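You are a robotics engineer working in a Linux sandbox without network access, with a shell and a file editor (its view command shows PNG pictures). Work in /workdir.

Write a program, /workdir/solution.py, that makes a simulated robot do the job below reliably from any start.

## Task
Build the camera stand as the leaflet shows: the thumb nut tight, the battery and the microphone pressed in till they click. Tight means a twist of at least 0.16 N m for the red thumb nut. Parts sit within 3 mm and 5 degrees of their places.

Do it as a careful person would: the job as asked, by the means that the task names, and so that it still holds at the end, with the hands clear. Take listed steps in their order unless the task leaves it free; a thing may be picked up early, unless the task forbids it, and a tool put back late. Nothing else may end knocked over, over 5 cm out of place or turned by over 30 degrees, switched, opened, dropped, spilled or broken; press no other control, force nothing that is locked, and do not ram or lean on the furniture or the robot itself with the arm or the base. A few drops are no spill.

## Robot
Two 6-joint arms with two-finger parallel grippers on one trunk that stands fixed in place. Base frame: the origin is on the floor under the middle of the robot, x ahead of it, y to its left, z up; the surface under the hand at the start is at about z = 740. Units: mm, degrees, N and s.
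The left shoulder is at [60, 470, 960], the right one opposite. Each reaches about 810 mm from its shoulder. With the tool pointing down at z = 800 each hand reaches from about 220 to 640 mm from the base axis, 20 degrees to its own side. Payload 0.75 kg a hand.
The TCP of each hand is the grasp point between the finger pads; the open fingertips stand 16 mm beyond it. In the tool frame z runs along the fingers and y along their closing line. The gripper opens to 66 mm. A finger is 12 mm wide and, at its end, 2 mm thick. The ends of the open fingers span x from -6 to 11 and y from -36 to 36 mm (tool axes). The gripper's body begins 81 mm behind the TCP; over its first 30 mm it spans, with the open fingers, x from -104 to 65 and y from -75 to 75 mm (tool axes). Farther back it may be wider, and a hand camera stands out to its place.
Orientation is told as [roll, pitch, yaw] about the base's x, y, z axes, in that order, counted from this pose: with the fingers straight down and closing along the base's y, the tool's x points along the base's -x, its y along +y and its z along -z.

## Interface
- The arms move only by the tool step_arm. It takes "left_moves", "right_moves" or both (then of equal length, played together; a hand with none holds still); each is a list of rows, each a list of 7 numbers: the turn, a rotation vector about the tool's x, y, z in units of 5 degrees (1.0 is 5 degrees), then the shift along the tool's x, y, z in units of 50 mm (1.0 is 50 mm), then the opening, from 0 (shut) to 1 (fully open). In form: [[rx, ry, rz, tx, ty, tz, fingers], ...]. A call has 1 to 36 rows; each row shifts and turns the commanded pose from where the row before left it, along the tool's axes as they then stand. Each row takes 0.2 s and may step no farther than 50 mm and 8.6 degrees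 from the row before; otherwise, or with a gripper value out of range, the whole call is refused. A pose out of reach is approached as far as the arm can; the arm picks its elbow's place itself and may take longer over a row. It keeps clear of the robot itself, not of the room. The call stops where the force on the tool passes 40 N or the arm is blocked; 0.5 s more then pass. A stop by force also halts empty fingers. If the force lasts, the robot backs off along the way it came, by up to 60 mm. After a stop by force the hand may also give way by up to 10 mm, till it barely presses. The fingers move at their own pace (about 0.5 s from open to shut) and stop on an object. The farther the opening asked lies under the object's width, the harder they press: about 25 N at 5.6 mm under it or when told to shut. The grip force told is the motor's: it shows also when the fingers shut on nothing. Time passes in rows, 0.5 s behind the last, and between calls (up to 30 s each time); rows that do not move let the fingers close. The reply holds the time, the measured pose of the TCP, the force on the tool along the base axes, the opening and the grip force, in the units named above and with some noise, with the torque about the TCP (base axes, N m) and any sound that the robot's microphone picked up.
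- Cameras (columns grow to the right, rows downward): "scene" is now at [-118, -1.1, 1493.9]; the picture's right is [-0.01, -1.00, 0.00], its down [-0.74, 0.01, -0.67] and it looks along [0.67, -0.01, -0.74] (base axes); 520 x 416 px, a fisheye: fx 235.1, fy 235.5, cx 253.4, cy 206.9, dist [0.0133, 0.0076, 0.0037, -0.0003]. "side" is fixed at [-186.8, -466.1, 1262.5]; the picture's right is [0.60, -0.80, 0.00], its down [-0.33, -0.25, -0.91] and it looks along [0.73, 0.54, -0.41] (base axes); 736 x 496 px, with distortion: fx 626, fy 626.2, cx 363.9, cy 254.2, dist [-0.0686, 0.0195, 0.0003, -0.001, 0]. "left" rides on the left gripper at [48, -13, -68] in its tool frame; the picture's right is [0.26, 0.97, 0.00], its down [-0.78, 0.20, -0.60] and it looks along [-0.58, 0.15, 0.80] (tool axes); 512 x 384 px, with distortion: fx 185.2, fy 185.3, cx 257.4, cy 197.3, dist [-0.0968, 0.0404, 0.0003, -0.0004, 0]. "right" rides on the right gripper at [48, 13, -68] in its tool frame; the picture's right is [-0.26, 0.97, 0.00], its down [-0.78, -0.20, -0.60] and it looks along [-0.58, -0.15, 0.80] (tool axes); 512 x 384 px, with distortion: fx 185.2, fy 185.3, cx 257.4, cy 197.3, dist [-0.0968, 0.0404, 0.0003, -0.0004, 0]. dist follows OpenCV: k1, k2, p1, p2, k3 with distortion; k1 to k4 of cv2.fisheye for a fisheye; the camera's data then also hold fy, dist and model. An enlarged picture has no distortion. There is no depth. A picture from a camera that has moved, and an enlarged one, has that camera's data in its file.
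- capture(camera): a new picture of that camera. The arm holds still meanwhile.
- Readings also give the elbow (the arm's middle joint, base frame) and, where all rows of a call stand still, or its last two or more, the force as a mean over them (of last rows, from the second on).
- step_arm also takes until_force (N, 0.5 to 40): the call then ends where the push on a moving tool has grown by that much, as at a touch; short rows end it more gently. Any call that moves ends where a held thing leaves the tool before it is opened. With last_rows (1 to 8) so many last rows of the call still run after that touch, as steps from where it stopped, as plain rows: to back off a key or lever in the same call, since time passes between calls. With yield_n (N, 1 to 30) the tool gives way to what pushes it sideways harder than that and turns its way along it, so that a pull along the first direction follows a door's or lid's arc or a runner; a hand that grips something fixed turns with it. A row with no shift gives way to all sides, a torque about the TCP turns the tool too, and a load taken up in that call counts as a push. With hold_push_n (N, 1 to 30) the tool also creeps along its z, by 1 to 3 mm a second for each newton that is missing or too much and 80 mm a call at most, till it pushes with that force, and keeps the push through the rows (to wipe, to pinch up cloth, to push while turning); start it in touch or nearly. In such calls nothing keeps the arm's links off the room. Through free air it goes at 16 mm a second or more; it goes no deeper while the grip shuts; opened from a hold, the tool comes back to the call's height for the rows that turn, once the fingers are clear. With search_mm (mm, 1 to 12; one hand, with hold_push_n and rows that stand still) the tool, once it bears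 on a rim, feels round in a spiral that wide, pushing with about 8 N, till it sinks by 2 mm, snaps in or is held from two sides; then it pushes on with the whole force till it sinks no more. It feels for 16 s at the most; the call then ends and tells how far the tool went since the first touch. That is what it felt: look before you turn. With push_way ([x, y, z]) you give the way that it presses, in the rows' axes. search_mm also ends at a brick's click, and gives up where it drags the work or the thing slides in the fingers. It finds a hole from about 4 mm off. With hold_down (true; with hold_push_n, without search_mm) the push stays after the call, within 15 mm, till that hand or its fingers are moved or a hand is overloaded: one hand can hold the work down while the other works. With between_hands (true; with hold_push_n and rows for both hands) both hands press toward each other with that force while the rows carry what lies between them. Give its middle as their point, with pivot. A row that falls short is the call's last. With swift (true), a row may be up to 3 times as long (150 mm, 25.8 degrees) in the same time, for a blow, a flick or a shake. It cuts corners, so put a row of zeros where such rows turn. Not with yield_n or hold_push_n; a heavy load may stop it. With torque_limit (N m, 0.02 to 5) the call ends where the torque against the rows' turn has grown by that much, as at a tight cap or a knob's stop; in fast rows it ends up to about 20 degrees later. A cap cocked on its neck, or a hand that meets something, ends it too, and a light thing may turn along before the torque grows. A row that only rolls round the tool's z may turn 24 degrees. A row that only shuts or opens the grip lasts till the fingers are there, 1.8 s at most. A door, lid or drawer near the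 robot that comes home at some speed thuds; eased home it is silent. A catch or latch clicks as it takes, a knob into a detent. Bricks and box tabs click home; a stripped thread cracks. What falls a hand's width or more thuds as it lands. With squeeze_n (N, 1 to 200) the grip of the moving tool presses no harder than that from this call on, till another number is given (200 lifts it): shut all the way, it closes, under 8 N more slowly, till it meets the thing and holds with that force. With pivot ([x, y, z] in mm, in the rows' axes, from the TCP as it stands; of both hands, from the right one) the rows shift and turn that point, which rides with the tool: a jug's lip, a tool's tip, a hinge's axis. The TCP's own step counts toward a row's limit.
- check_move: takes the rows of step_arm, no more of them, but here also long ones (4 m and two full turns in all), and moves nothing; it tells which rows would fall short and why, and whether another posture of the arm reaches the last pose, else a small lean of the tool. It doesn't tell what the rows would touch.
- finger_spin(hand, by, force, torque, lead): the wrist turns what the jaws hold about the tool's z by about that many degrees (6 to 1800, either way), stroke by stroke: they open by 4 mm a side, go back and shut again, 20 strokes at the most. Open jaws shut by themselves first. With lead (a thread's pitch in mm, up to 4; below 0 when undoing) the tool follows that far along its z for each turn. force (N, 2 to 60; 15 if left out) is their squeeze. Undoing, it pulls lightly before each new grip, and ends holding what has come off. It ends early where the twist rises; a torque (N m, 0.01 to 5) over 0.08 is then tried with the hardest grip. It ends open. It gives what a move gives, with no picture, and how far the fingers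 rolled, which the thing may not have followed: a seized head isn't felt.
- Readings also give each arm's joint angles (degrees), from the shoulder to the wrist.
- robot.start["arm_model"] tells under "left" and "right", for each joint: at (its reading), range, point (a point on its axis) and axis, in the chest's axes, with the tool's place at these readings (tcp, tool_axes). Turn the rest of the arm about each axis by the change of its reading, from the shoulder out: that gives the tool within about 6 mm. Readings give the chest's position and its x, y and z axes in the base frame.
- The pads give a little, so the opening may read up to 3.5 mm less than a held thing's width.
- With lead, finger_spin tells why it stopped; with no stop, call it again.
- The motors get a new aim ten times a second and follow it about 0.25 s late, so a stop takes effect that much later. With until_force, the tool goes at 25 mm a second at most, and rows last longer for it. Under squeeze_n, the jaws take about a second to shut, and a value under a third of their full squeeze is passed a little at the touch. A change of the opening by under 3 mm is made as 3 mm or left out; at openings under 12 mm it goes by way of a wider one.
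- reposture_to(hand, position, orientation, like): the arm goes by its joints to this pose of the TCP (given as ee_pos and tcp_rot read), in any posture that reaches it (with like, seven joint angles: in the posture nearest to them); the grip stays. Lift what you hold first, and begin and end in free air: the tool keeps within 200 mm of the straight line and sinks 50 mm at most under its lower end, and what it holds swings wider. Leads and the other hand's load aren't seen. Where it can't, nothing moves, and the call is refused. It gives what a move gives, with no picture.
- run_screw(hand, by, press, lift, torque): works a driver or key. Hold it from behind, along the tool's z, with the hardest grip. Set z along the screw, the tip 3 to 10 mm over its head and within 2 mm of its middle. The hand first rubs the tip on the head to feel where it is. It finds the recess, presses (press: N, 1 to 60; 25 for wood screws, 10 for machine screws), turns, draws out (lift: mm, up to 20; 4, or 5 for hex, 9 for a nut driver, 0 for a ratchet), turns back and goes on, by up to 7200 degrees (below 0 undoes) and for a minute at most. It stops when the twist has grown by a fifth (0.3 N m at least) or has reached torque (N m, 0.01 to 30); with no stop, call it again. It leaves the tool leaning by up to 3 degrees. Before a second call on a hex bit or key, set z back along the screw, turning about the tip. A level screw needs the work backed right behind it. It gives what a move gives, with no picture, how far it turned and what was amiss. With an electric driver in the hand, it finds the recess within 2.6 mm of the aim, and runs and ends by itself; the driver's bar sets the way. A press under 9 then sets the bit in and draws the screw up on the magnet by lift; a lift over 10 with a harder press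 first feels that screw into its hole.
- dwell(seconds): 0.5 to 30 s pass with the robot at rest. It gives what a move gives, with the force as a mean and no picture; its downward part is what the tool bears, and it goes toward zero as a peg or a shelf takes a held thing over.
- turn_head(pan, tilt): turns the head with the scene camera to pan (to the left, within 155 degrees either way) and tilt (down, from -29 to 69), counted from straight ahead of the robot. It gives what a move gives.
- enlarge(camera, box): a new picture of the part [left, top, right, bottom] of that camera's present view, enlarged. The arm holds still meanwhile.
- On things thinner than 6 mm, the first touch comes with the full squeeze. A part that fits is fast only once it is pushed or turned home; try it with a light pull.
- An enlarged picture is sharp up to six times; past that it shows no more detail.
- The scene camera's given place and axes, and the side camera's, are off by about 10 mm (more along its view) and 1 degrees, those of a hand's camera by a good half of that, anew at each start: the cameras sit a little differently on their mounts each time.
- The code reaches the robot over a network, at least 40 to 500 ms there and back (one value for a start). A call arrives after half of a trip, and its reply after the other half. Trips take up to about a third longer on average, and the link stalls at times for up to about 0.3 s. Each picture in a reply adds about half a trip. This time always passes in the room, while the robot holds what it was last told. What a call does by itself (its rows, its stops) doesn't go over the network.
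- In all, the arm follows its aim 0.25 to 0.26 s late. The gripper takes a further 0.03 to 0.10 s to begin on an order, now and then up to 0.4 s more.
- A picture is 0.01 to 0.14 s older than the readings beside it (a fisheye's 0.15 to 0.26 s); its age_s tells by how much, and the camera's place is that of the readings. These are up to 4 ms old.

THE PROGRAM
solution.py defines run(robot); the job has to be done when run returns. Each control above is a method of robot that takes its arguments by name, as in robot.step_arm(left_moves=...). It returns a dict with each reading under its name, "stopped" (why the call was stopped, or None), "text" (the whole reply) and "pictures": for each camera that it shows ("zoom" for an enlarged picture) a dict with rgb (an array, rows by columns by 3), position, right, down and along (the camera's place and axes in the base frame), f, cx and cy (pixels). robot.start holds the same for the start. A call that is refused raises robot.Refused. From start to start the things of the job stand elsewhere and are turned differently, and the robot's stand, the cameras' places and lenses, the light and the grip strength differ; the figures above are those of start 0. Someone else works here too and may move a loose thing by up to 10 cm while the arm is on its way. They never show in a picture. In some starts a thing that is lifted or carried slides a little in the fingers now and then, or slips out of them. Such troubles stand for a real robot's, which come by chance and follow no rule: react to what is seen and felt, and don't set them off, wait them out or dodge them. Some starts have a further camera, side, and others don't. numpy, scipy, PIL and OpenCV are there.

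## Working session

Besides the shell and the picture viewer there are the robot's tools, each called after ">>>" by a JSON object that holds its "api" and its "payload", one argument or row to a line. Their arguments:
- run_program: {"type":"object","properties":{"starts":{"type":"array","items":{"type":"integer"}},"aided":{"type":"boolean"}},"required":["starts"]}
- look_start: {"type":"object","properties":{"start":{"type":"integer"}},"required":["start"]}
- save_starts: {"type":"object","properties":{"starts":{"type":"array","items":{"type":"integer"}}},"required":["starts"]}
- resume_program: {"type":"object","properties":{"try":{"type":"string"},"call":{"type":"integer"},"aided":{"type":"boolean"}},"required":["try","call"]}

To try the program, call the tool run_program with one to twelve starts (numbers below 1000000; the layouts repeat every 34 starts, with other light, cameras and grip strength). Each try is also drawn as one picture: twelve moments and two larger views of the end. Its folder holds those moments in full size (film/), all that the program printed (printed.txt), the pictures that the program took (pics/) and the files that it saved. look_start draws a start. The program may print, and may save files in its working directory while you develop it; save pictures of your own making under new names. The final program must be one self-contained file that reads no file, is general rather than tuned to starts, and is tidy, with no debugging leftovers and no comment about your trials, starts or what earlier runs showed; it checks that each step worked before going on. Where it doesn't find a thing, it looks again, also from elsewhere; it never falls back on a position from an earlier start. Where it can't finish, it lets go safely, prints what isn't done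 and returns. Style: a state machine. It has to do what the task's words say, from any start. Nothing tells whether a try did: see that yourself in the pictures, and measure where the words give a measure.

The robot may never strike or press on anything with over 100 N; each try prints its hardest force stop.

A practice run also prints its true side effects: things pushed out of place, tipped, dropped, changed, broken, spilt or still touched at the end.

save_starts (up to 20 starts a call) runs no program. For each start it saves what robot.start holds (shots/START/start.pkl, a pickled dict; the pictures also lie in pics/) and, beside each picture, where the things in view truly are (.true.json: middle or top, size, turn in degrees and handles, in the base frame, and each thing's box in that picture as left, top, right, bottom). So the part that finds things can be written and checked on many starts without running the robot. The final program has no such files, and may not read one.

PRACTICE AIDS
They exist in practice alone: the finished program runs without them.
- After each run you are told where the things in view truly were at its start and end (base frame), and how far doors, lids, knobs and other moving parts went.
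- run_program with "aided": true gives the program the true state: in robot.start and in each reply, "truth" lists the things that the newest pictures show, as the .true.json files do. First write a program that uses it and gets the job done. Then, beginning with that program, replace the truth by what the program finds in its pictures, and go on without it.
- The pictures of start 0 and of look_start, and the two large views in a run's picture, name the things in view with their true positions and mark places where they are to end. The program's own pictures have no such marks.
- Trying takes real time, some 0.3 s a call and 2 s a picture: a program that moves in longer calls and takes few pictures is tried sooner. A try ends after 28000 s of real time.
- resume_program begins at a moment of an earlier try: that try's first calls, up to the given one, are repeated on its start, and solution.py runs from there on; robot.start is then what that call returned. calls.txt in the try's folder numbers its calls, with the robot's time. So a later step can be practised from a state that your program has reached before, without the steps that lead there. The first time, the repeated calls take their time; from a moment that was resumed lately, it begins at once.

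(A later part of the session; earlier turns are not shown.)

```bash
cd /workdir; cat src/00_head.py src/30_parts.py src/50_find.py
```

```text
"""Builds the camera stand of the leaflet with two arms.

The parts are known as simple meshes. They are found and followed by fitting those meshes to the
pictures; the fixed board is the reference that calibrates the cameras and the soft arms. A state
machine takes each part through look, pick, (re-lay), fit and check, in the leaflet's order.
Units: mm, degrees, N. Poses are 4 x 4 matrices.
"""
import copy
import functools
import itertools

import cv2
import numpy as np
from scipy.spatial.transform import Rotation

# ---------------------------------------------------------------- the kit
# The world frame is the board's: its origin lies on the table under the board's middle, x points
# away from the robot and y to its left.

WOOD, GREEN, BLACK, WHITE, RED, ORANGE, BLUE, STEEL, GLASS, NAVY = range(10)
MAT, FOOT = 9.0, 19.0
SOCKET, TRAY, GRID = (-5.0, 44.8), (-5.0, 106.9), (-5.0, -63.6)
COLUMN_HOLDER = (75.0, 362.0)
CRADLE, PIN = 110.2, -62.1
# Flat tops of the board and of what is fixed on it: x, y, half sizes, height.
TERRACES = [(0, 0, 150, 395, MAT), (-5, 2.5, 68, 127.5, FOOT), (*SOCKET, 19, 19, 53), (*TRAY, 32, 17, 29),
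            (-79.6, -206.3, 18, 24, 24.5), (85.3, -345.7, 14, 14, 27), (*COLUMN_HOLDER, 20, 20, 39)]


def ground(points, margin=0.0, terraces=TERRACES):
    """Height of the table or the board under these points."""
    height = np.zeros(np.shape(points)[:-1])
    for x, y, half_x, half_y, top in terraces:
        over = (np.abs(points[..., 0] - x) < half_x + margin) & (np.abs(points[..., 1] - y) < half_y + margin)
        height[over] = top
    return height


def floor(points):
    """The same without the small things that stand on the board."""
    return ground(points, terraces=TERRACES[:2])


def board_mesh():
    mesh = Mesh().box(WOOD, -150, 150, -395, 395, 0, 7.2).decal(GREEN, rect(144, 389.2, MAT - 0.3))
    for x, y, half_x, half_y, top in TERRACES[4:]:
        mesh.stack(WOOD, (half_x, half_y, MAT), (half_x, half_y, top), x=x, y=y)
    return mesh.decal(WOOD, circle(13.9, TERRACES[4][4] + 0.1, *TERRACES[4][:2]))


def foot_mesh():
    mesh = Mesh().stack(BLACK, (68, 127.5, MAT), (68, 127.5, FOOT - 1), (67, 126.5, FOOT), x=-5, y=2.5)
    mesh.decal(WHITE, rect(55.7, 55.7, FOOT + 0.1, *GRID)).decal(RED, circle(6.5, FOOT + 0.2, *GRID, n=16))
    mesh.stack(BLACK, (18.9, 18.9, FOOT), (18.9, 18.9, 53), (11.7, 11.7, 53), (10.3, 10.3, 51.6), (10.3, 10.3, FOOT),
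               x=SOCKET[0], y=SOCKET[1], hollow=True)
    return mesh.stack(BLACK, (32.1, 16.9, FOOT), (32.1, 16.9, 28.8), (29.6, 14.6, 28.8), (28.3, 13.3, 27.5),
                      (28.3, 13.3, FOOT), x=TRAY[0], y=TRAY[1], hollow=True)


def column_mesh():
    mesh = Mesh().stack(STEEL, (10, 10, 0), (10, 10, 140))
    mesh.stack(STEEL, (7.05, 7.05, 140), (7.05, 7.05, 160.4), (5.5, 5.5, 162))
    return mesh.lathe(STEEL, (4, 162), (4, 173), (3, 174), n=16)


def arm_mesh():
    mesh = Mesh().box(BLACK, -77.8, -14.9, -10.8, 10.8, 0, 7.2).box(BLACK, 14.9, CRADLE - 33.9, -10.8, 10.8, 0, 7.2)
    mesh.stack(BLACK, (14.9, 14.9, 0), (14.9, 14.9, 22), (7.3, 7.3, 22), (7.3, 7.3, 0), hollow=True)
    mesh.lathe(STEEL, (4.05, 7.2), (4.05, 33.2), (2.7, 37), x=PIN, n=16)
    mesh.stack(BLACK, (33.9, 24.9, 0), (33.9, 24.9, 17.2), (32, 23, 17.2), (30.5, 21.5, 15.7), (30.5, 21.5, 0),
               x=CRADLE, hollow=True)
    a = np.radians(np.arange(0, 360, 15))
    hole = np.c_[np.cos(a), np.sin(a), 0 * a]
    rim = hole / np.maximum(np.abs(hole[:, :1]) / 30.5, np.abs(hole[:, 1:2]) / 21.5) + [CRADLE, 0, 0]
    hole = 14.8 * hole + [CRADLE, 0, 0]
    mesh.loft(BLACK, rim, rim + 6.9 * UP, hole + 6.9 * UP, hole, hollow=True, edges=False)
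    mesh.lathe(BLACK, (14.81, 0), (14.81, 6.9), (14.8, 6.9), (14.8, 0), x=CRADLE, n=24, hollow=True)
    for turn, inner in ((0, 33.9), (90, 24.9), (180, None), (270, 24.9)):
        T = frame(rot_z(turn), (CRADLE, 0, 0))
        if inner:
            mesh.loft(BLACK, *[apply(T, rect((69 - inner) / 2, 5.8, z, (69 + inner) / 2)) for z in (0, 7)])
        mesh.loft(BLACK, *[apply(T, rect(half, 5.8, z, 69 - half)) for half, z in ((2.2, 7), (2.2, 13.8), (1, 16))])
    return mesh


def camera_mesh():
    mesh = Mesh().block(BLUE, 30, 21, 13, 43, 1.5).lathe(BLACK, (10.5, 0), (12, 1.5), (12, 13))
    mesh.decal(GLASS, rect(10, 14.9, 43.1, 17.1)).decal(GLASS, rect(10, 14.9, 43.1, -17.1))
    return mesh.decal(STEEL, circle(4.1, 43.1, n=16)).decal(BLACK, circle(2.4, 43.2, n=16))


def microphone_mesh():
    mesh = Mesh().lathe(WOOD, (0.8, 0), (1.7, 1.5), (1.7, 14), n=12).lathe(STEEL, (8, 14), (8, 34), n=24)
    return mesh.lathe(BLACK, (8.7, 34), (12, 37.3), (12, 54), (8.3, 60), n=24)


def tube_mesh(colour, *profile, n=32):
    return Mesh().lathe(colour, *profile, hollow=True, n=n)


def nut_mesh():
    return tube_mesh(RED, (9.5, 0), (9.5, 4.4), (15, 4.5), (15, 14.55), (14.55, 15), (4.75, 15), (4.3, 14.55), (4.3, 0),
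                     n=40)


class Part:
    """A part of the kit, and what is known of it at present.

    anchor: the middle of its main patch of colour. order: how many turns about its z leave it the same.
    ups: its directions that can point up when it lies about; the steady ones come first.
    pinches: (point, closing axis, width) for the fingertips. seat: its pose on the part named base.
    travel: how far it moves from the first touch to its seat. fastening: what is done to it there.
    """

    def __init__(self, name, mesh, colour, anchor, order, ups, steady, pinches, base, seat, travel, fastening=None):
        self.name, self.mesh, self.colour, self.anchor = name, mesh, colour, np.array(anchor, float)
        self.order, self.ups, self.steady, self.pinches = order, unit(ups), steady, pinches
        self.base, self.seat, self.travel, self.fastening = base, seat, travel, fastening
        self.corners = np.unique(mesh.quads.reshape(-1, 3).round(2), axis=0)
        self.skin = mesh.surface(3.0)[0]
        self.dabs, faces = mesh.surface(3.0 * np.sqrt(len(self.skin) / 150))
        self.dab_colours = mesh.colours[faces]
        self.radius = np.linalg.norm(self.corners - self.anchor, axis=1).max()
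        self.sprawl = np.linalg.norm((self.corners - self.anchor) @ rot_between(self.ups[0], UP)[:2].T, axis=1).max()
        self.twins = frame(rot_z(np.arange(order) * 360 / order))
        self.rise = max(45.0, travel + 25)
        self.entry = 2.0 if fastening == "thread" else 4.0
        self.sway = 2.0 if name in ("ring light", "thumb nut") else 0.8
        self.play = spread(0.3, 0.7) if base else spread((0.7, 0.7, 0.05), (0.05, 0.05, 0.3))
        self.pose = None
        self.threaded = self.seated = False

    @property
    def round(self):
        return self.order > 4

    def chain(self):
        """The parts that carry this one in the stand, from the foot up, and itself."""
        return (self.base.chain() if self.base else ()) + (self,)

    def place(self):
        """Its pose in the finished stand."""
        return self.base.place() @ self.seat if self.base else self.pose

    def middle(self, pose=None):
        return apply(self.pose if pose is None else pose, self.anchor)

    def lying(self, up, yaw, x, y):
        """Its pose when it lies with its anchor over x, y."""
        R = rot_z(yaw) @ rot_between(up, UP)
        height = floor(np.array([x, y])) - ((self.corners - self.anchor) @ R[2]).min()
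        return frame(R, (x, y, height)) @ shift(*-self.anchor)

    def yaws(self, up, step):
        """The turns about the vertical that give different looks."""
        if up[2] > 0.999:
            return [0.0] if self.round else np.arange(0, 360 / self.order, step)
        return np.arange(0, 360, step)

    def nearest_twin(self, pose, like):
        """Of the poses that look the same as pose, the one nearest to like."""
        M = pose[:3, :3].T @ like[:3, :3]
        turn = np.degrees(np.arctan2(M[1, 0] - M[0, 1], M[0, 0] + M[1, 1]))
        if not self.round:
            turn = np.round(turn * self.order / 360) * 360 / self.order
        return pose @ frame(rot_z(turn))


def make_kit():
    """The parts by their names, in the leaflet's order."""
    X, Y, Z = np.eye(3)
    parts = [
        Part("foot", foot_mesh(), BLACK, (-5, 2.5, FOOT), 1, [Z], 1, [], None, np.eye(4), 0),
        Part("battery", Mesh().block(ORANGE, 28, 13, 0, 26, 1.3), ORANGE, (0, 0, 13), 2, [Z, Y, X, -Z], 2,
             [((0, 0, 21), Y, 26), ((0, 0, 21), X, 56), ((0, 0, 13), X, 56), ((0, 0, 13), Z, 26)],
             "foot", shift(*TRAY, FOOT), 10, "click"),
        Part("column", column_mesh(), STEEL, (0, 0, 80), 4, [Z, X], 2,
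             [((0, 0, 85), Y, 20), ((0, 0, 120), Y, 20)], "foot", shift(*SOCKET, FOOT), 34),
        Part("arm", arm_mesh(), BLACK, (CRADLE, 0, 9), 1, [Z], 1,
             [((0, 0, 13), Y, 30), ((0, 0, 18), X, 30)], "column", frame(rot_z(-90), (0, 0, 140)), 22),
        Part("thumb nut", nut_mesh(), RED, (0, 0, 9), 24, [Z, X], 1,
             [((0, 0, 11.5), Y, 30)], "column", shift(0, 0, 162.4), 11.6, "thread"),
        Part("counterweight", tube_mesh(STEEL, (19, 0), (19, 24), (5.5, 24), (4.3, 22.8), (4.3, 0)), STEEL,
             (0, 0, 12), 24, [Z, X], 1, [((0, 0, 14), Y, 38)], "arm", shift(PIN, 0, 7.2), 30),
        Part("ring light", tube_mesh(STEEL, (64, 0), (64, 17), (63, 18), (46.6, 18), (45.6, 17), (45.6, 0), n=64),
             STEEL, (0, 0, 14), 36, [Z], 1, [((0, 54.8, 13), Y, 18.4), ((0, 54.8, 16), Y, 18.4)],
             "arm", shift(CRADLE, 0, 7), 9),
        Part("camera", camera_mesh(), BLUE, (0, 0, 28), 2, [Z, Y, X, -Z, (0, 0.81, 0.59), (0.58, 0, 0.81)], 3,
             [((0, 0, 34), Y, 42), ((0, 0, 34), X, 60), ((0, 0, 28), X, 60)],
             "arm", shift(CRADLE, 0, -6.1), 10.3),
        Part("microphone", microphone_mesh(), BLACK, (0, 0, 46), 24, [X, (0.95, 0, -0.3), (0.75, 0, 0.66), Z], 1,
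             [((0, 0, 44), Y, 24), ((0, 0, 51), Y, 24), ((0, 0, 24), Y, 16), ((0, 0, 4.5), Y, 3.4)],
             "camera", shift(0, 0, 29), 14, "click"),
    ]
    kit = {part.name: part for part in parts}
    for part in parts:
        part.base = kit.get(part.base)
    return kit


# ---------------------------------------------------------------- finding things

BOARD = Body(board_mesh(), np.eye(4))
TABLE = 740.0
ZONE = (-240, 280, -540, 540)
# Scores of a part's fit: beyond doubt, likely right, worth a try, and enough where the part is expected.
SURE, LIKELY, POSSIBLE, FAINT = 0.55, 0.4, 0.2, 0.15


def find_board(view, bodies):
    """Moves a view from the base frame into the board's frame; tells whether it shows the board."""
    green = cv2.morphologyEx((view.colours[GREEN] > 0.5).astype(np.uint8), cv2.MORPH_OPEN, np.ones((2, 2), np.uint8))
    joined = cv2.morphologyEx(green, cv2.MORPH_CLOSE, np.ones((9, 9), np.uint8))
    count, labels, stats, _ = cv2.connectedComponentsWithStats(joined)
    if count < 2:
        return False
    rows, columns = np.nonzero(labels == 1 + np.argmax(stats[1:, cv2.CC_STAT_AREA]))
    points = view.on_plane(np.c_[columns, rows], TABLE + MAT)[:, :2].astype(np.float32)
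    (x, y), (a, b), yaw = cv2.minAreaRect(points)
    yaw = (yaw + (90 if a > b else 0) + 90) % 180 - 90
    view.pose = inv(frame(rot_z(yaw), (x, y, TABLE))) @ view.pose
    view.nodes = ("scene",)
    fit = Fit([view], bodies, {"scene": spread(15, 1.5)}, np.zeros(3), count=700).solve("scene")
    return fit.matched()[0] > 0.4


def off_limits(points):
    """Whether these points lie off the table, or where the leaflet with its drawings of the parts may stand."""
    return (points[..., 0] < -222) | (points[..., 0] > 189) & (np.abs(points[..., 1]) < 265)


def likelihood(part, pose):
    """Less than 1 for a pose that the part would hardly keep, or that reaches into the board's fittings."""
    if off_limits(part.middle(pose)):
        return 0.3
    points = apply(pose, part.skin)
    inside = np.mean(points[:, 2] < ground(points) - 2)
    lean = np.abs(angle_between(pose[2, :3], UP) - np.degrees(np.arccos(part.ups[:part.steady, 2]))).min()
    unpropped = ramp(lean, 3, 8) * (np.ptp(ground(points)) == 0)
    return ramp(inside, 0.5, 0.2) * (1 - 0.2 * max(ramp(lean, 12, 60), unpropped) - 0.3 * part.round * ramp(lean, 60, 75))


def rough_guesses(part, view):
    """Slides the part's resting poses over the table; gives (score, pose) where they suit the picture."""
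    step = 4.0 + part.radius / 30
    spots = np.stack(np.meshgrid(np.arange(*ZONE[:2], step), np.arange(*ZONE[2:], step), [0.0]), -1).reshape(-1, 3)
    spots = spots[~off_limits(spots)]
    spots[:, 2] = floor(spots)
    to_camera = inv(view.pose)
    local = apply(to_camera, spots + min(part.anchor[2], 15) * UP)
    uv = view.pixels(local)
    scale = view.f / np.median(local[view.shows(uv), 2]) if view.shows(uv).any() else 1.0
    if part.colour == STEEL:
        lure = cv2.blur(view.edge_maps(0).max(0), (int(scale * min(part.radius, 70) * 2) + 1,) * 2) * 6
    else:
        lure = cv2.blur(view.colours[part.colour], (int(scale * 24) + 1,) * 2)
    if part.colour == ORANGE:
        lure *= ramp(cv2.blur(view.colours[ORANGE], (int(scale * 110) + 1,) * 2), 0.6, 0.35)
    inside = np.all((uv > 0) & (uv < view.size), 1) & (local[:, 2] > 60)
    keep = inside & (lookup(lure, *uv.T) > 0.2)
    spots, local = spots[keep], local[keep]
    cells = np.unique(np.round(local[:, :2] / local[:, 2:] / 0.4), axis=0, return_inverse=True)[1].ravel()
    found = []
    for cell in np.unique(cells):
        here = spots[cells == cell]
        middle = here.mean(0)
        middle[2] = floor(middle)
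        moves = ((here - middle) @ to_camera[:3, :3].T).astype(np.float32)[:, None]
        reach = int(np.clip(2 ** np.round(np.log2(view.f / apply(to_camera, middle)[2] * step * 0.8)), 2, 16))
        edges = view.edge_maps(reach) - 0.5 * view.edge_maps(reach).mean(0)
        for up in part.ups:
            for yaw in part.yaws(up, 360 / np.ceil(part.radius * 0.7)):
                body = Body(part.mesh, part.lying(up, yaw, *middle[:2]))
                outline = Outline(view, body, [body], middle, 60, whole=True)
                dabs = apply(body.pose, part.dabs)
                seen = np.flatnonzero(view.unblocked(dabs, [body]))[::2]
                if len(outline.points) < 10 or len(seen) < 5:
                    continue
                at = view.pixels(apply(to_camera, dabs[seen]).astype(np.float32) + moves)
                colour = view.average(view.colours, part.dab_colours[seen], at, 0.3)
                good = np.flatnonzero(colour >= 0.6 * colour.max())
                at = view.pixels(apply(to_camera, outline.points).astype(np.float32) + moves[good])
                score = (view.average(edges, outline.turn, at, 0.05) + 0.1) * colour[good]
                for _ in range(12 if part.round and up[2] == 1 else 3):
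                    best = np.argmax(score)
                    pose = shift(*(here[good[best]] - middle)) @ body.pose
                    found.append((score[best] * likelihood(part, pose), pose))
                    score[np.linalg.norm(here[good] - here[good[best]], axis=1) < (12 if part.round else 30)] = 0
    return found


def colour_match(part, pose, views, others):
    """How well the colours agree where the part shows, and the largest share of it that one view shows."""
    body, dabs = Body(part.mesh, pose), apply(pose, part.dabs)
    values, colours, halo, share = [np.zeros(0)], [np.zeros(0, int)], [0.0], 0.0
    for view in views:
        uv = view.project(dabs)
        facing = view.unblocked(dabs, [body])
        seen = facing & view.shows(uv) & view.unblocked(dabs, others)
        values.append(view.values(view.colours, part.dab_colours[seen], uv[seen]))
        colours.append(part.dab_colours[seen])
        share = max(share, seen.sum() / max(facing.sum(), 1))
        if part.colour in (RED, ORANGE, BLUE):
            rim = cv2.convexHull(uv.astype(np.float32))[:, 0]
            halo.append(view.values(view.colours, part.colour, rim + 0.4 * (rim - rim.mean(0))).mean())
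    values, colours = np.concatenate(values), np.concatenate(colours)
    if not len(values):
        return 0.0, 0.0
    return np.average(values, weights=np.bincount(colours)[colours] ** -0.5) * (1 - max(halo)), share


def set_down(part, pose, eye):
    """Slides a pose along the line of sight till the part rests on the table or the board."""
    ray = part.middle(pose) - eye
    for _ in range(2):
        points = apply(pose, part.skin)
        pose = shift(*(ray / ray[2] * np.quantile(floor(points) - points[:, 2], 0.995))) @ pose
    return pose


def laid_flat(part, pose, eye):
    """The pose put right, if the part seems to lie on a steady side and on even ground; else None."""
    ups = np.concatenate([apply(T, part.ups[:part.steady]) for T in part.twins]) @ pose[:3, :3].T
    up = ups[np.argmax(ups[:, 2])]
    flat = set_down(part, twist(np.r_[0, 0, 0, log_rot(rot_between(up, UP))], part.middle(pose)) @ pose, eye)
    even = np.ptp(floor(apply(flat, part.skin))) == 0
    return flat if even and angle_between(up, UP) < 12 and gap(pose, flat)[0] < 20 else None


def label_up(part, pose, views, others, ink):
    """Turns the battery's pose about its long axis so that its z points out of the printed side.

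    ink is what was seen of the four sides before (above 0: print); it is brought up to date."""
    patch = np.array(list(itertools.product(np.linspace(-17, 17, 40), np.linspace(-5, 5, 12), [26.2])))
    poses = np.array([pose @ twist(np.array([0, 0, 0, 90.0 * k, 0, 0]), part.anchor) for k in range(4)])
    ink *= 0.9
    for k, turned in enumerate(poses):
        points, contrasts = apply(turned, patch), []
        for view in views:
            uv = view.project(points)
            red, green, blue = lookup(view.rgb, *uv.T).astype(float).T
            seen = view.shows(uv) & view.unblocked(points, others) & (red > green) & (red > blue)
            if seen.mean() > 0.6 and angle_between(turned[:3, 2], view.pose[:3, 3] - points[0]) < 65:
                contrasts.append(1 - np.percentile(red[seen], 8) / np.percentile(red[seen], 70))
        if contrasts:
            ink[k] = np.mean(contrasts) - 0.14
    best = np.argmax(ink + 0.01 * np.round(poses[:, 2, 2]))
    ink[:] = np.roll(ink, -best)
    return poses[best]


def weigh(part, pose, views, others, doubt):
    """Fits the part near pose; gives how well it then suits the pictures (0 to 1), and its pose."""
    views = [view for view in views if view.shows(view.project(apply(pose, part.dabs))).mean() > 0.2]
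    body = Body(part.mesh, pose, ("part",))
    fit = Fit(views, [body] + others, {"part": doubt}, part.middle(pose), count=160).solve("part")
    colour, share = colour_match(part, body.pose, views, others)
    return np.mean(fit.matched(body)) * colour * min(1.0, share / 0.35), body.pose


def find(part, views, others, barred=()):
    """Looks for a part anywhere on the table; gives how well the best guess suits the pictures, and its pose."""
    def attempt(guess):
        turn, results = min(10.0, 400 / part.radius), []
        for lean in (turn, 1.0)[:1 + (likelihood(part, guess) == 1)]:
            score, pose = weigh(part, guess, views, others, spread((4, 4, 3), (lean, lean, turn)))
            if views[0].nodes == ("scene",):
                pose = set_down(part, pose, views[0].pose[:3, 3])
            results.append((score * likelihood(part, pose), pose))
        return best_of(results)

    guesses = sorted((g for view in views for g in rough_guesses(part, view)), key=lambda g: -g[0])
    tried, (score, pose) = [], (0.0, None)
    for promise, guess in guesses:
        if len(tried) >= (8 if score > SURE else 30) or promise < (0.5 if score > SURE else 0.3) * guesses[0][0]:
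            break
        near = [p for p in tried if np.linalg.norm(part.middle(p) - part.middle(guess)) < 20]
        alike = any(gap(part.nearest_twin(guess, p), p)[1] < 25 and gap(guess, p)[0] < 10 for p in near)
        if len(near) < 7 and not alike and all(np.linalg.norm(part.middle(guess) - spot) > 25 for spot in barred):
            tried.append(guess)
            score, pose = best_of([(score, pose), attempt(guess)])
    if pose is not None:
        score, pose = best_of([(score, pose), attempt(pose)])
        pose = label_up(part, pose, views, others, np.zeros(4)) if part.name == "battery" else pose
    return score, pose
```

```bash
cd /workdir; cat src/40_vision.py; cat src/20_mesh.py
```

```text
# ---------------------------------------------------------------- fitting meshes to pictures

def lookup(image, u, v):
    """Interpolated values of an image at arrays of columns and rows."""
    shape = np.shape(u)
    u, v = (np.asarray(a, np.float32).reshape(-1, shape[-1]) for a in (u, v))
    values = cv2.remap(image, u, v, cv2.INTER_LINEAR, borderMode=cv2.BORDER_REPLICATE)
    return values.reshape(shape + image.shape[2:])


def best_of(results):
    """Of pairs of a score and something else, the one with the highest score."""
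    return max(results, key=lambda result: result[0])


def ramp(x, zero, one):
    return np.clip((x - zero) / (one - zero), 0, 1)


def colour_maps(rgb):
    """How well each pixel agrees with each of the kit's colours, after a white balance on the table."""
    image = cv2.GaussianBlur(rgb.astype(np.float32), (0, 0), 0.8)
    pale = image.min(2)
    white = np.median(image[pale >= np.percentile(pale, 85)], 0)
    white = np.clip(white / white.mean(), 0.88, 1.12) * max(white.mean(), 130)
    hue, saturation, value = cv2.split(cv2.cvtColor((image / white).astype(np.float32), cv2.COLOR_RGB2HSV))
    saturation = saturation * value / (value + 0.08)

    def tint(middle, half, least):
        off = np.abs((hue - middle + 180) % 360 - 180)
        return ramp(off, half + 6, half) * ramp(saturation, 0.6 * least, least)

    plain = ramp(saturation, 0.34, 0.22)
    black = ramp(saturation, 0.45, 0.3) * ramp(value, 0.6, 0.3)
    green, blue = tint(135, 30, 0.22), tint(195, 10, 0.4)
    steel = np.maximum(plain * ramp(value, 0.15, 0.45), 0.5 * np.maximum(black, green))
    return np.array([tint(42, 9, 0.3), green, black, plain * ramp(value, 0.8, 0.92), tint(0, 8, 0.5), tint(26, 8, 0.45),
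                     blue, steel, (1 - blue) * (1 - green) * ramp(value, 0.95, 0.7), tint(228, 16, 0.4)], np.float32)


def camera_pose(picture):
    U, _, V = np.linalg.svd(np.c_[picture["right"], picture["down"], picture["along"]])
    return frame(U @ V, picture["position"])


class View:
    """An undistorted picture, with the best known pose of its camera."""

    def __init__(self, picture, pose, nodes=()):
        self.rgb = picture["rgb"]
        self.f, self.centre = picture["f"], np.array([picture["cx"], picture["cy"]]) - 0.5
        self.size = np.array(self.rgb.shape[1::-1])
        self.pose, self.nodes = pose, nodes
        self.hidden = np.zeros(self.rgb.shape[:2], np.uint8)
        tone = cv2.GaussianBlur(np.sqrt(self.rgb.astype(np.float32) + 12) * 16, (0, 0), 0.9)
        self.dx = cv2.Sobel(tone, cv2.CV_32F, 1, 0, scale=0.125)
        self.dy = cv2.Sobel(tone, cv2.CV_32F, 0, 1, scale=0.125)
        self.grain = max(1.2, 2.5 * float(np.median(np.linalg.norm(self.dx, axis=2))))
        self.maps = {}

    def colours(self):
        return colour_maps(self.rgb)

    def pixels(self, local):
        return local[..., :2] / np.maximum(local[..., 2:], 1.0) * self.f + self.centre

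    def project(self, points):
        return self.pixels(apply(inv(self.pose), points))

    def rays(self, uv):
        """Directions, in the camera's axes, through these pixels."""
        xy = (np.asarray(uv, float) - self.centre) / self.f
        return np.concatenate([xy, np.ones(xy.shape[:-1] + (1,))], -1)

    def on_plane(self, uv, z):
        rays = self.rays(uv) @ self.pose[:3, :3].T
        return self.pose[:3, 3] + rays * (z - self.pose[2, 3]) / np.minimum(rays[..., 2:], -1e-3)

    def shows(self, uv, margin=3):
        inside = np.all((uv > margin) & (uv < self.size - 1 - margin), -1)
        ij = np.clip(uv + 0.5, 0, self.size - 1).astype(int)
        return inside & (self.hidden[ij[..., 1], ij[..., 0]] == 0)

    def values(self, maps, layers, uv, elsewhere=0.0):
        """Values of a stack of maps at these pixels."""
        u, v = (np.clip(uv[..., k] + 0.5, 0, self.size[k] - 1).astype(int) for k in range(2))
        return np.where(self.shows(uv, 0), maps[layers, v, u], elsewhere)

    def average(self, maps, layers, uv, prior):
        """The mean of such values along each row; a pixel that is not shown counts a little, with the prior."""
        weights = np.where(self.shows(uv, 0), 1.0, 0.35)
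        return np.sum(self.values(maps, layers, uv, prior) * weights, -1) / weights.sum(-1)

    def unblocked(self, points, bodies):
        """Which of these points no body hides."""
        to_camera = inv(self.pose)
        local = apply(to_camera, points)
        depth = cast(local, [(b.mesh, to_camera @ b.pose) for b in bodies])[0]
        return (depth > 1 - 0.5 / np.maximum(local[:, 2], 1)) & (local[:, 2] > 25)

    def silhouette(self, quads, pose):
        quads = apply(inv(self.pose) @ pose, quads)
        mask = np.zeros_like(self.hidden)
        for quad in quads[quads[:, :, 2].max(1) > 1]:
            cv2.fillConvexPoly(mask, np.clip(self.pixels(quad), -20000, 20000).astype(np.int32), 1)
        return mask

    def cover(self, mesh, pose, margin):
        """Masks out what a roughly known thing near the camera hides."""
        self.hidden |= cv2.dilate(self.silhouette(mesh.quads, pose), np.ones((2 * int(margin) + 1,) * 2, np.uint8))

    def cloth(self, colours):
        """A mask of the large patches of these colours, with the stripes in them."""
        scale = min(self.f / (1.3 * max(self.pose[2, 3], 60)), 6)
        seam, speck = (cv2.getStructuringElement(cv2.MORPH_ELLIPSE, (int(mm * scale) | 1,) * 2) for mm in (16, 5))
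        mask = cv2.morphologyEx((self.colours[colours].max(0) > 0.6).astype(np.uint8), cv2.MORPH_OPEN, speck)
        count, labels, stats, _ = cv2.connectedComponentsWithStats(cv2.morphologyEx(mask, cv2.MORPH_CLOSE, seam))
        large = stats[:, cv2.CC_STAT_AREA] > min((65 * scale) ** 2, 12000)
        return cv2.dilate((large & (np.arange(count) > 0))[labels].astype(np.uint8), speck)

    def looking_for(self, part, bodies):
        """A copy that is blind to what these bodies explain, and to cloth that may lie over the part."""
        known, alike = np.zeros_like(self.hidden), np.zeros_like(self.hidden)
        for body in bodies:
            outline = Outline(self, body, bodies, np.zeros(3), 5000)
            run = 2 * outline.normal[:, ::-1] * [1, -1]
            strokes = np.round(np.stack([outline.uv - run, outline.uv + run], 1)).astype(np.int32)
            cv2.polylines(known, list(strokes), False, 1, 2)
            alike |= self.silhouette(body.mesh.quads[body.mesh.colours == part.colour], body.pose)
        view = copy.copy(self)
        view.colours, view.maps = self.colours.copy(), {}
        view.colours[part.colour] *= 1 - 0.5 * alike
        view.dx, view.dy = (np.where(known[..., None], 0, d).astype(np.float32) for d in (self.dx, self.dy))
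        view.hidden = self.hidden | self.cloth([colour for colour in (ORANGE, NAVY) if colour != part.colour])
        return view

    def strength(self, across, along):
        g = np.maximum(np.linalg.norm(across, axis=-1) - np.linalg.norm(along, axis=-1), 0)
        return g * g / (g * g + (2 * self.grain) ** 2), g

    def edge_maps(self, reach):
        """For eight directions, how strong an edge lies within about reach pixels."""
        if reach not in self.maps:
            if reach == 0:
                turns = [(np.float32(np.cos(a)), np.float32(np.sin(a))) for a in np.arange(8) * np.pi / 8]
                maps = [self.strength(c * self.dx + s * self.dy, 1.5 * (c * self.dy - s * self.dx))[0]
                        * (cv2.dilate(self.hidden, np.ones((3, 3), np.uint8)) == 0) for c, s in turns]
            else:
                kernel = cv2.getStructuringElement(cv2.MORPH_ELLIPSE, (reach | 1,) * 2)
                maps = [cv2.GaussianBlur(cv2.dilate(cv2.GaussianBlur(m, (0, 0), 1.0), kernel), (0, 0), 0.6 * reach)
                        for m in self.edge_maps(0)]
            self.maps[reach] = np.array(maps, np.float32)
        return self.maps[reach]


class Body:
    """A mesh at a pose. In a fit it moves with the sum of the twists that nodes names."""

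    def __init__(self, mesh, pose, nodes=(), fitted=True):
        self.mesh, self.pose, self.nodes, self.fitted = mesh, pose, nodes, fitted


def scenery(bodies):
    """The bodies of a dict as things that only hide others."""
    return [Body(body.mesh, body.pose, fitted=False) for body in bodies.values()]


class Outline:
    """Points on the edges of one body that one view shows, and how they move with a twist."""

    def __init__(self, view, body, others, centre, count, whole=False):
        mesh, to_camera = body.mesh, inv(view.pose)
        T = to_camera @ body.pose
        facing = np.sum(apply(T, mesh.quads[:, 0]) * (mesh.normals @ T[:3, :3].T), 1) < 0
        first, second = facing[mesh.sides].T
        edges = np.flatnonzero((first != second) | (mesh.sharp & first))
        ends = apply(T, mesh.ends[edges])
        steps = np.ceil(np.linalg.norm(ends[:, 1] - ends[:, 0], axis=1) / 0.7).astype(int)
        which = np.repeat(np.arange(len(edges)), steps)
        t = (np.arange(len(which)) - np.repeat(np.cumsum(steps) - steps, steps) + 0.5) / steps[which]
        run = (ends[:, 1] - ends[:, 0])[which]
        points = ends[which, 0] + t[:, None] * run
        uv = view.pixels(points)
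        tangent = view.pixels(points + run / steps[which, None]) - uv
        usable = (view.shows(uv) | whole) & (points[:, 2] > 25)
        length = np.cumsum(np.linalg.norm(tangent, axis=1) * usable)
        spacing = max(3.0, length[-1] / count) if len(length) else 3.0
        keep = np.flatnonzero(np.diff(np.floor(length / spacing), prepend=0) > 0)
        keep = keep[view.unblocked(apply(view.pose, points[keep]), others)]
        self.view, self.body, self.spacing = view, body, spacing
        self.edge, self.t, self.uv = edges[which[keep]], t[keep], uv[keep]
        self.normal = unit(tangent[keep][:, ::-1] * [1, -1])
        points = points[keep]
        self.turn = np.round(np.arctan2(self.normal[:, 1], self.normal[:, 0]) * 8 / np.pi).astype(int) % 8
        self.points = apply(view.pose, points)
        flow = np.zeros((len(keep), 2, 3))
        flow[:, 0, 0] = flow[:, 1, 1] = 1
        flow[:, :, 2] = -points[:, :2] / points[:, 2:]
        flow = (flow * view.f / points[:, 2, None, None]) @ to_camera[:3, :3]
        self.flow = np.concatenate([flow, np.radians(np.cross((self.points - centre)[:, None], flow))], 2)

    def peaks(self, reach):
        """Offsets along the normals at which the picture has edges, and their strengths."""
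        view, n = self.view, self.normal
        offsets = np.arange(-reach - 1, reach + 2)
        uv = self.uv[:, None] + offsets[:, None] * n[:, None]
        dx = dy = 0
        for side in (-1.5, 0, 1.5):
            at = uv + side * (n[:, ::-1] * [1, -1])[:, None]
            dx = dx + lookup(view.dx, at[..., 0], at[..., 1]) / 3
            dy = dy + lookup(view.dy, at[..., 0], at[..., 1]) / 3
        nx, ny = n[:, 0, None, None], n[:, 1, None, None]
        strength, g = view.strength(nx * dx + ny * dy, nx * dy - ny * dx)
        before, middle, after = g[:, :-2], g[:, 1:-1], g[:, 2:]
        top = (middle > before) & (middle >= after) & view.shows(uv[:, 1:-1], 1)
        fraction = 0.5 * (before - after) / np.minimum(before - 2 * middle + after, -1e-6)
        strength = strength[:, 1:-1] * top * (middle / (middle + 15)) ** 0.3
        best = np.argsort(-strength, 1)[:, :6]
        return (np.take_along_axis(offsets[1:-1] + fraction * top, best, 1), np.take_along_axis(strength, best, 1))


class Fit:
    """Moves bodies and cameras, within a prior, until the meshes' edges lie on the pictures' edges."""

    def __init__(self, views, bodies, priors, centre, count=350):
        self.views, self.bodies, self.centre, self.count = views, bodies, np.array(centre, float), count
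        self.slots = {name: slice(6 * i, 6 * i + 6) for i, name in enumerate(priors)}
        self.prior = np.zeros((6 * len(priors),) * 2)
        for name, covariance in priors.items():
            self.prior[self.slots[name], self.slots[name]] = covariance + np.eye(6) * 1e-8
        self.things = views + bodies
        self.start = [thing.pose for thing in self.things]
        self.x, self.covariance = np.zeros(len(self.prior)), self.prior
        self.support = {}

    def mixer(self, nodes):
        M = np.zeros((6, len(self.x)))
        for name in nodes:
            if name in self.slots:
                M[:, self.slots[name]] += np.eye(6)
        return M

    def motion(self, name):
        return twist(self.x[self.slots[name]], self.centre)

    def set(self, x):
        self.x = x
        for thing, pose in zip(self.things, self.start):
            for name in reversed(thing.nodes):
                if name in self.slots:
                    pose = self.motion(name) @ pose
            thing.pose = pose

    def outlines(self, count, moving=None):
        found = []
        for view in self.views:
            for body in self.bodies:
                M = self.mixer(body.nodes) - self.mixer(view.nodes)
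                if body.fitted and (M if moving is None else M[:, self.slots[moving]]).any():
                    outline = Outline(view, body, self.bodies, self.centre, count)
                    if len(outline.uv) > 3:
                        outline.flow = outline.flow @ M
                        found.append(outline)
        return found

    def search(self, name, tries=1500):
        """Coarse-to-fine random search of one twist's prior; gives a few distinct best guesses."""
        outlines, slot = self.outlines(self.count // 3, name), self.slots[name]
        if not outlines:
            return [self.x]
        rng = np.random.default_rng(0)
        root = np.linalg.cholesky(self.prior[slot, slot])
        flows = [(o.flow[:, :, slot] @ root).astype(np.float32) for o in outlines]
        blur = max(np.sqrt(np.mean(np.sum(flow ** 2, (1, 2)))) for flow in flows)
        start = np.linalg.solve(root, self.x[slot])
        z, scale = start[None], 1.2
        while True:
            reach = int(np.clip(2 ** np.round(np.log2(blur * scale / 3)), 1, 16))
            noise = scale * rng.standard_normal((tries, 6))
            noise[:len(z)] = 0
            z = z[np.arange(tries) % len(z)] + noise
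            moves = (z - start).astype(np.float32)
            score = -0.5 * np.sum(z * z, 1) * (0.6 if reach < 3 else 0.15)
            for o, flow in zip(outlines, flows):
                u, v = (np.clip(o.uv[:, k] + 0.5 + moves @ flow[:, k].T, 0, o.view.size[k] - 1).astype(int)
                        for k in range(2))
                score += o.view.edge_maps(reach)[o.turn, v, u].sum(1) * min(o.spacing, 12) / 8
            z = z[np.argsort(-score)]
            if blur * scale < 2.5:
                break
            z, scale = z[:40], scale * 0.6
        across = np.concatenate([np.einsum("nk,nkp->np", o.normal, flow) for o, flow in zip(outlines, flows)])
        best = [z[0]]
        for guess in z[1:300]:
            if len(best) < 3 and min(np.sqrt(np.mean((across @ (guess - b)) ** 2)) for b in best) > 2.5:
                best.append(guess)
        guesses = np.tile(self.x, (len(best), 1))
        guesses[:, slot] = np.array(best) @ root.T
        return guesses

    def refine(self, widths):
        """Matches edges within ever narrower widths (pixels); gives a score of the result."""
        outlines = self.outlines(self.count)
        self.support = {}
        if not outlines:
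            return 0.0
        J = np.concatenate([np.einsum("nk,nkp->np", o.normal, o.flow) for o in outlines])
        offset, strength = (np.concatenate(a) for a in zip(*[o.peaks(int(2.5 * widths[0]) + 2) for o in outlines]))
        worth = np.concatenate([np.full(len(o.uv), min(o.spacing, 12) / 12) for o in outlines])
        stiffness, step = np.linalg.inv(self.prior), np.zeros(len(self.x))
        for width in np.repeat(widths, 3):
            miss = offset - (J @ step)[:, None]
            match = strength * np.exp(-0.5 * (miss / width) ** 2)
            weight = match / (match.sum(1, keepdims=True) + 0.12) * worth[:, None] / max(width, 1.0) ** 2
            H = J.T @ (J * weight.sum(1)[:, None]) + stiffness
            step = step + np.linalg.solve(H, J.T @ np.sum(weight * miss, 1) - stiffness @ (self.x + step))
        self.set(self.x + step)
        self.covariance = np.linalg.inv(H)
        hits = np.minimum(1.5 * np.max(strength * np.exp(-0.5 * (miss / 1.2) ** 2), 1), 1)
        for o, part in zip(outlines, np.split(hits, np.cumsum([len(o.uv) for o in outlines]))):
            sums = np.array([o.normal.T * part @ o.normal, o.normal.T @ o.normal]) * o.spacing
            self.support[o.body] = self.support.get(o.body, 0) + sums
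        return float(np.sum(hits * worth)) - 0.5 * self.x @ stiffness @ self.x

    def solve(self, *searched):
        """Searches for the named twists one after the other, and refines all together."""
        for name in searched:
            results = []
            for guess in self.search(name):
                self.set(guess)
                results.append((self.refine((3.0, 2.0, 1.4)), self.x))
            self.set(best_of(results)[1])
        self.refine((2.0, 1.4, 1.0))
        self.refine((1.2, 0.8))
        return self

    def found(self, name):
        """A twist that was fitted, and its covariance."""
        return self.x[self.slots[name]], self.covariance[self.slots[name], self.slots[name]]

    def matched(self, body=None):
        """The share of a body's visible edges that lie on an edge: of all, and of those of the worst direction."""
        hit, whole = sum((sums for b, sums in self.support.items() if body in (None, b)), np.array([0, 1])[:, None, None]
                         * np.eye(2))
        return np.trace(hit) / np.trace(whole), np.linalg.eigvals(np.linalg.solve(whole, hit)).real.min()


# ---------------------------------------------------------------- meshes

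def rect(half_x, half_y, z, x=0.0, y=0.0):
    return np.array([[x + i * half_x, y + j * half_y, z] for i, j in ((1, 1), (-1, 1), (-1, -1), (1, -1))], float)


def octagon(half_x, half_y, cut, z):
    """A rectangle with its corners cut off."""
    quarter = np.array([[half_x, half_y - cut, z], [half_x - cut, half_y, z]], float)
    half = np.r_[quarter, quarter[::-1] * [-1, 1, 1]]
    return np.r_[half, half * [-1, -1, 1]]


def circle(radius, z, x=0.0, y=0.0, n=32):
    a = np.arange(n) * 2 * np.pi / n
    return np.c_[x + radius * np.cos(a), y + radius * np.sin(a), np.full(n, float(z))]


class Mesh:
    """Quads with a colour each, and the edges between them."""

    def __init__(self):
        self.quads, self.normals, self.colours = np.zeros((0, 4, 3)), np.zeros((0, 3)), np.zeros(0, int)
        self.ends, self.sides, self.sharp = np.zeros((0, 2, 3)), np.zeros((0, 2), int), np.zeros(0, bool)

    def loft(self, colour, *rings, hollow=False, edges=True):
        """Adds a solid through these outlines: up its outside, and down the inside if it is hollow."""
        rings = list(rings)
        if hollow:
            rings.append(rings[0])
        else:
            rings = [rings[0] * 0 + rings[0].mean(0)] + rings + [rings[-1] * 0 + rings[-1].mean(0)]
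        R = np.array(rings)
        S = np.roll(R, -1, 1)
        quads = np.stack([R[:-1], S[:-1], S[1:], R[1:]], 2)
        normals = unit(np.cross(quads[:, :, 2] - quads[:, :, 0], quads[:, :, 3] - quads[:, :, 1]))
        index = len(self.quads) + np.arange(quads[..., 0, 0].size).reshape(quads.shape[:2])
        self.quads = np.concatenate([self.quads, quads.reshape(-1, 4, 3)])
        self.normals = np.concatenate([self.normals, normals.reshape(-1, 3)])
        self.colours = np.r_[self.colours, np.full(index.size, colour)]
        if edges:
            ends = np.concatenate([quads[:, :, [0, 1]], quads[:, :, [0, 3]]]).reshape(-1, 2, 3)
            beside = np.concatenate([np.roll(index, 1, 0), np.roll(index, 1, 1)])
            sides = np.c_[np.tile(index.ravel(), 2), beside.ravel()]
            bend = np.sum(self.normals[sides[:, 0]] * self.normals[sides[:, 1]], 1)
            keep = (np.linalg.norm(ends[:, 1] - ends[:, 0], axis=1) > 1e-6) & (bend < 0.99999)
            self.ends = np.concatenate([self.ends, ends[keep]])
            self.sides = np.concatenate([self.sides, sides[keep]])
            self.sharp = np.r_[self.sharp, bend[keep] < 0.94]
        return self

    def box(self, colour, x0, x1, y0, y1, z0, z1, **options):
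        half, middle = (abs(x1 - x0) / 2, abs(y1 - y0) / 2), ((x0 + x1) / 2, (y0 + y1) / 2)
        return self.loft(colour, rect(*half, z0, *middle), rect(*half, z1, *middle), **options)

    def lathe(self, colour, *profile, x=0.0, y=0.0, n=32, **options):
        return self.loft(colour, *[circle(r, z, x, y, n) for r, z in profile], **options)

    def stack(self, colour, *profile, x=0.0, y=0.0, **options):
        return self.loft(colour, *[rect(a, b, z, x, y) for a, b, z in profile], **options)

    def block(self, colour, half_x, half_y, z0, z1, bevel):
        """Adds a box with all its edges bevelled."""
        end, side = (half_x - bevel, half_y - bevel, 0.01), (half_x, half_y, bevel)
        return self.loft(colour, octagon(*end, z0), octagon(*side, z0 + bevel), octagon(*side, z1 - bevel),
                         octagon(*end, z1))

    def decal(self, colour, outline):
        """Adds a flat print; its outline is an edge wherever it faces the camera."""
        first = len(self.quads)
        following = np.roll(outline, -1, 0)
        middle = outline * 0 + outline.mean(0)
        self.quads = np.concatenate([self.quads, np.stack([outline, following, middle, middle], 1)])
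        self.normals = np.concatenate([self.normals, unit(np.cross(outline - middle, following - middle))])
        self.colours = np.r_[self.colours, np.full(len(outline), colour)]
        self.ends = np.concatenate([self.ends, np.stack([outline, following], 1)])
        self.sides = np.concatenate([self.sides, np.repeat(first + np.arange(len(outline)), 2).reshape(-1, 2)])
        self.sharp = np.r_[self.sharp, np.ones(len(outline), bool)]
        return self

    def surface(self, spacing):
        """Points spread over the surface, and the quad that each lies on."""
        q = self.quads
        area = np.linalg.norm(np.cross(q[:, 2] - q[:, 0], q[:, 3] - q[:, 1]), axis=1) / 2
        count = int(area.sum() / spacing ** 2) + 1
        k = np.arange(count) + 0.5
        which = np.searchsorted(np.cumsum(area), k * area.sum() / count)
        q = q[which]
        w0, w1 = np.linalg.norm(q[:, 1] - q[:, 0], axis=1), np.linalg.norm(q[:, 2] - q[:, 3], axis=1)
        u, t = (k * 0.7548777 % 1)[:, None], k * 0.5698403 % 1
        v = (t * (w0 + w1) / (w0 + np.sqrt(w0 ** 2 + t * (w1 ** 2 - w0 ** 2)) + 1e-9))[:, None]
        return (q[:, 0] * (1 - u) + q[:, 1] * u) * (1 - v) + (q[:, 3] * (1 - u) + q[:, 2] * u) * v, which


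def cast(rays, solids):
    """Depth (in ray lengths) at which rays from the origin first meet the (mesh, pose) pairs,
    with the number of that pair and of its quad."""
    rays = np.asarray(rays, np.float32)
    depth = np.full(len(rays), np.inf, np.float32)
    owner, face = np.full(len(rays), -1), np.zeros(len(rays), int)
    for number, (mesh, T) in enumerate(solids):
        quads, normals = apply(T, mesh.quads), mesh.normals @ T[:3, :3].T
        offset = np.sum(quads[:, 0] * normals, 1)
        front = np.flatnonzero(offset < -1e-6)
        if not len(front):
            continue
        middle = (quads.max((0, 1)) + quads.min((0, 1))) / 2
        radius = np.linalg.norm(quads - middle, axis=2).max()
        near = np.flatnonzero(np.linalg.norm(np.cross(unit(rays), middle), axis=1) < radius)
        quads = quads[front]
        walls = np.cross(np.roll(quads, -1, 1), quads).astype(np.float32)
        inside = np.ones((len(near), len(front)), bool)
        for k in range(4):
            inside &= rays[near] @ walls[:, k].T >= -1e-4
        i, j = np.nonzero(inside)
        i, j = near[i], front[j]
        d = offset[j] / np.minimum(np.sum(rays[i] * normals[j], 1), -1e-9)
        order = np.argsort(-d)
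        order = order[d[order] < depth[i[order]]]
        depth[i[order]], owner[i[order]], face[i[order]] = d[order], number, j[order]
    return depth, owner, face
```

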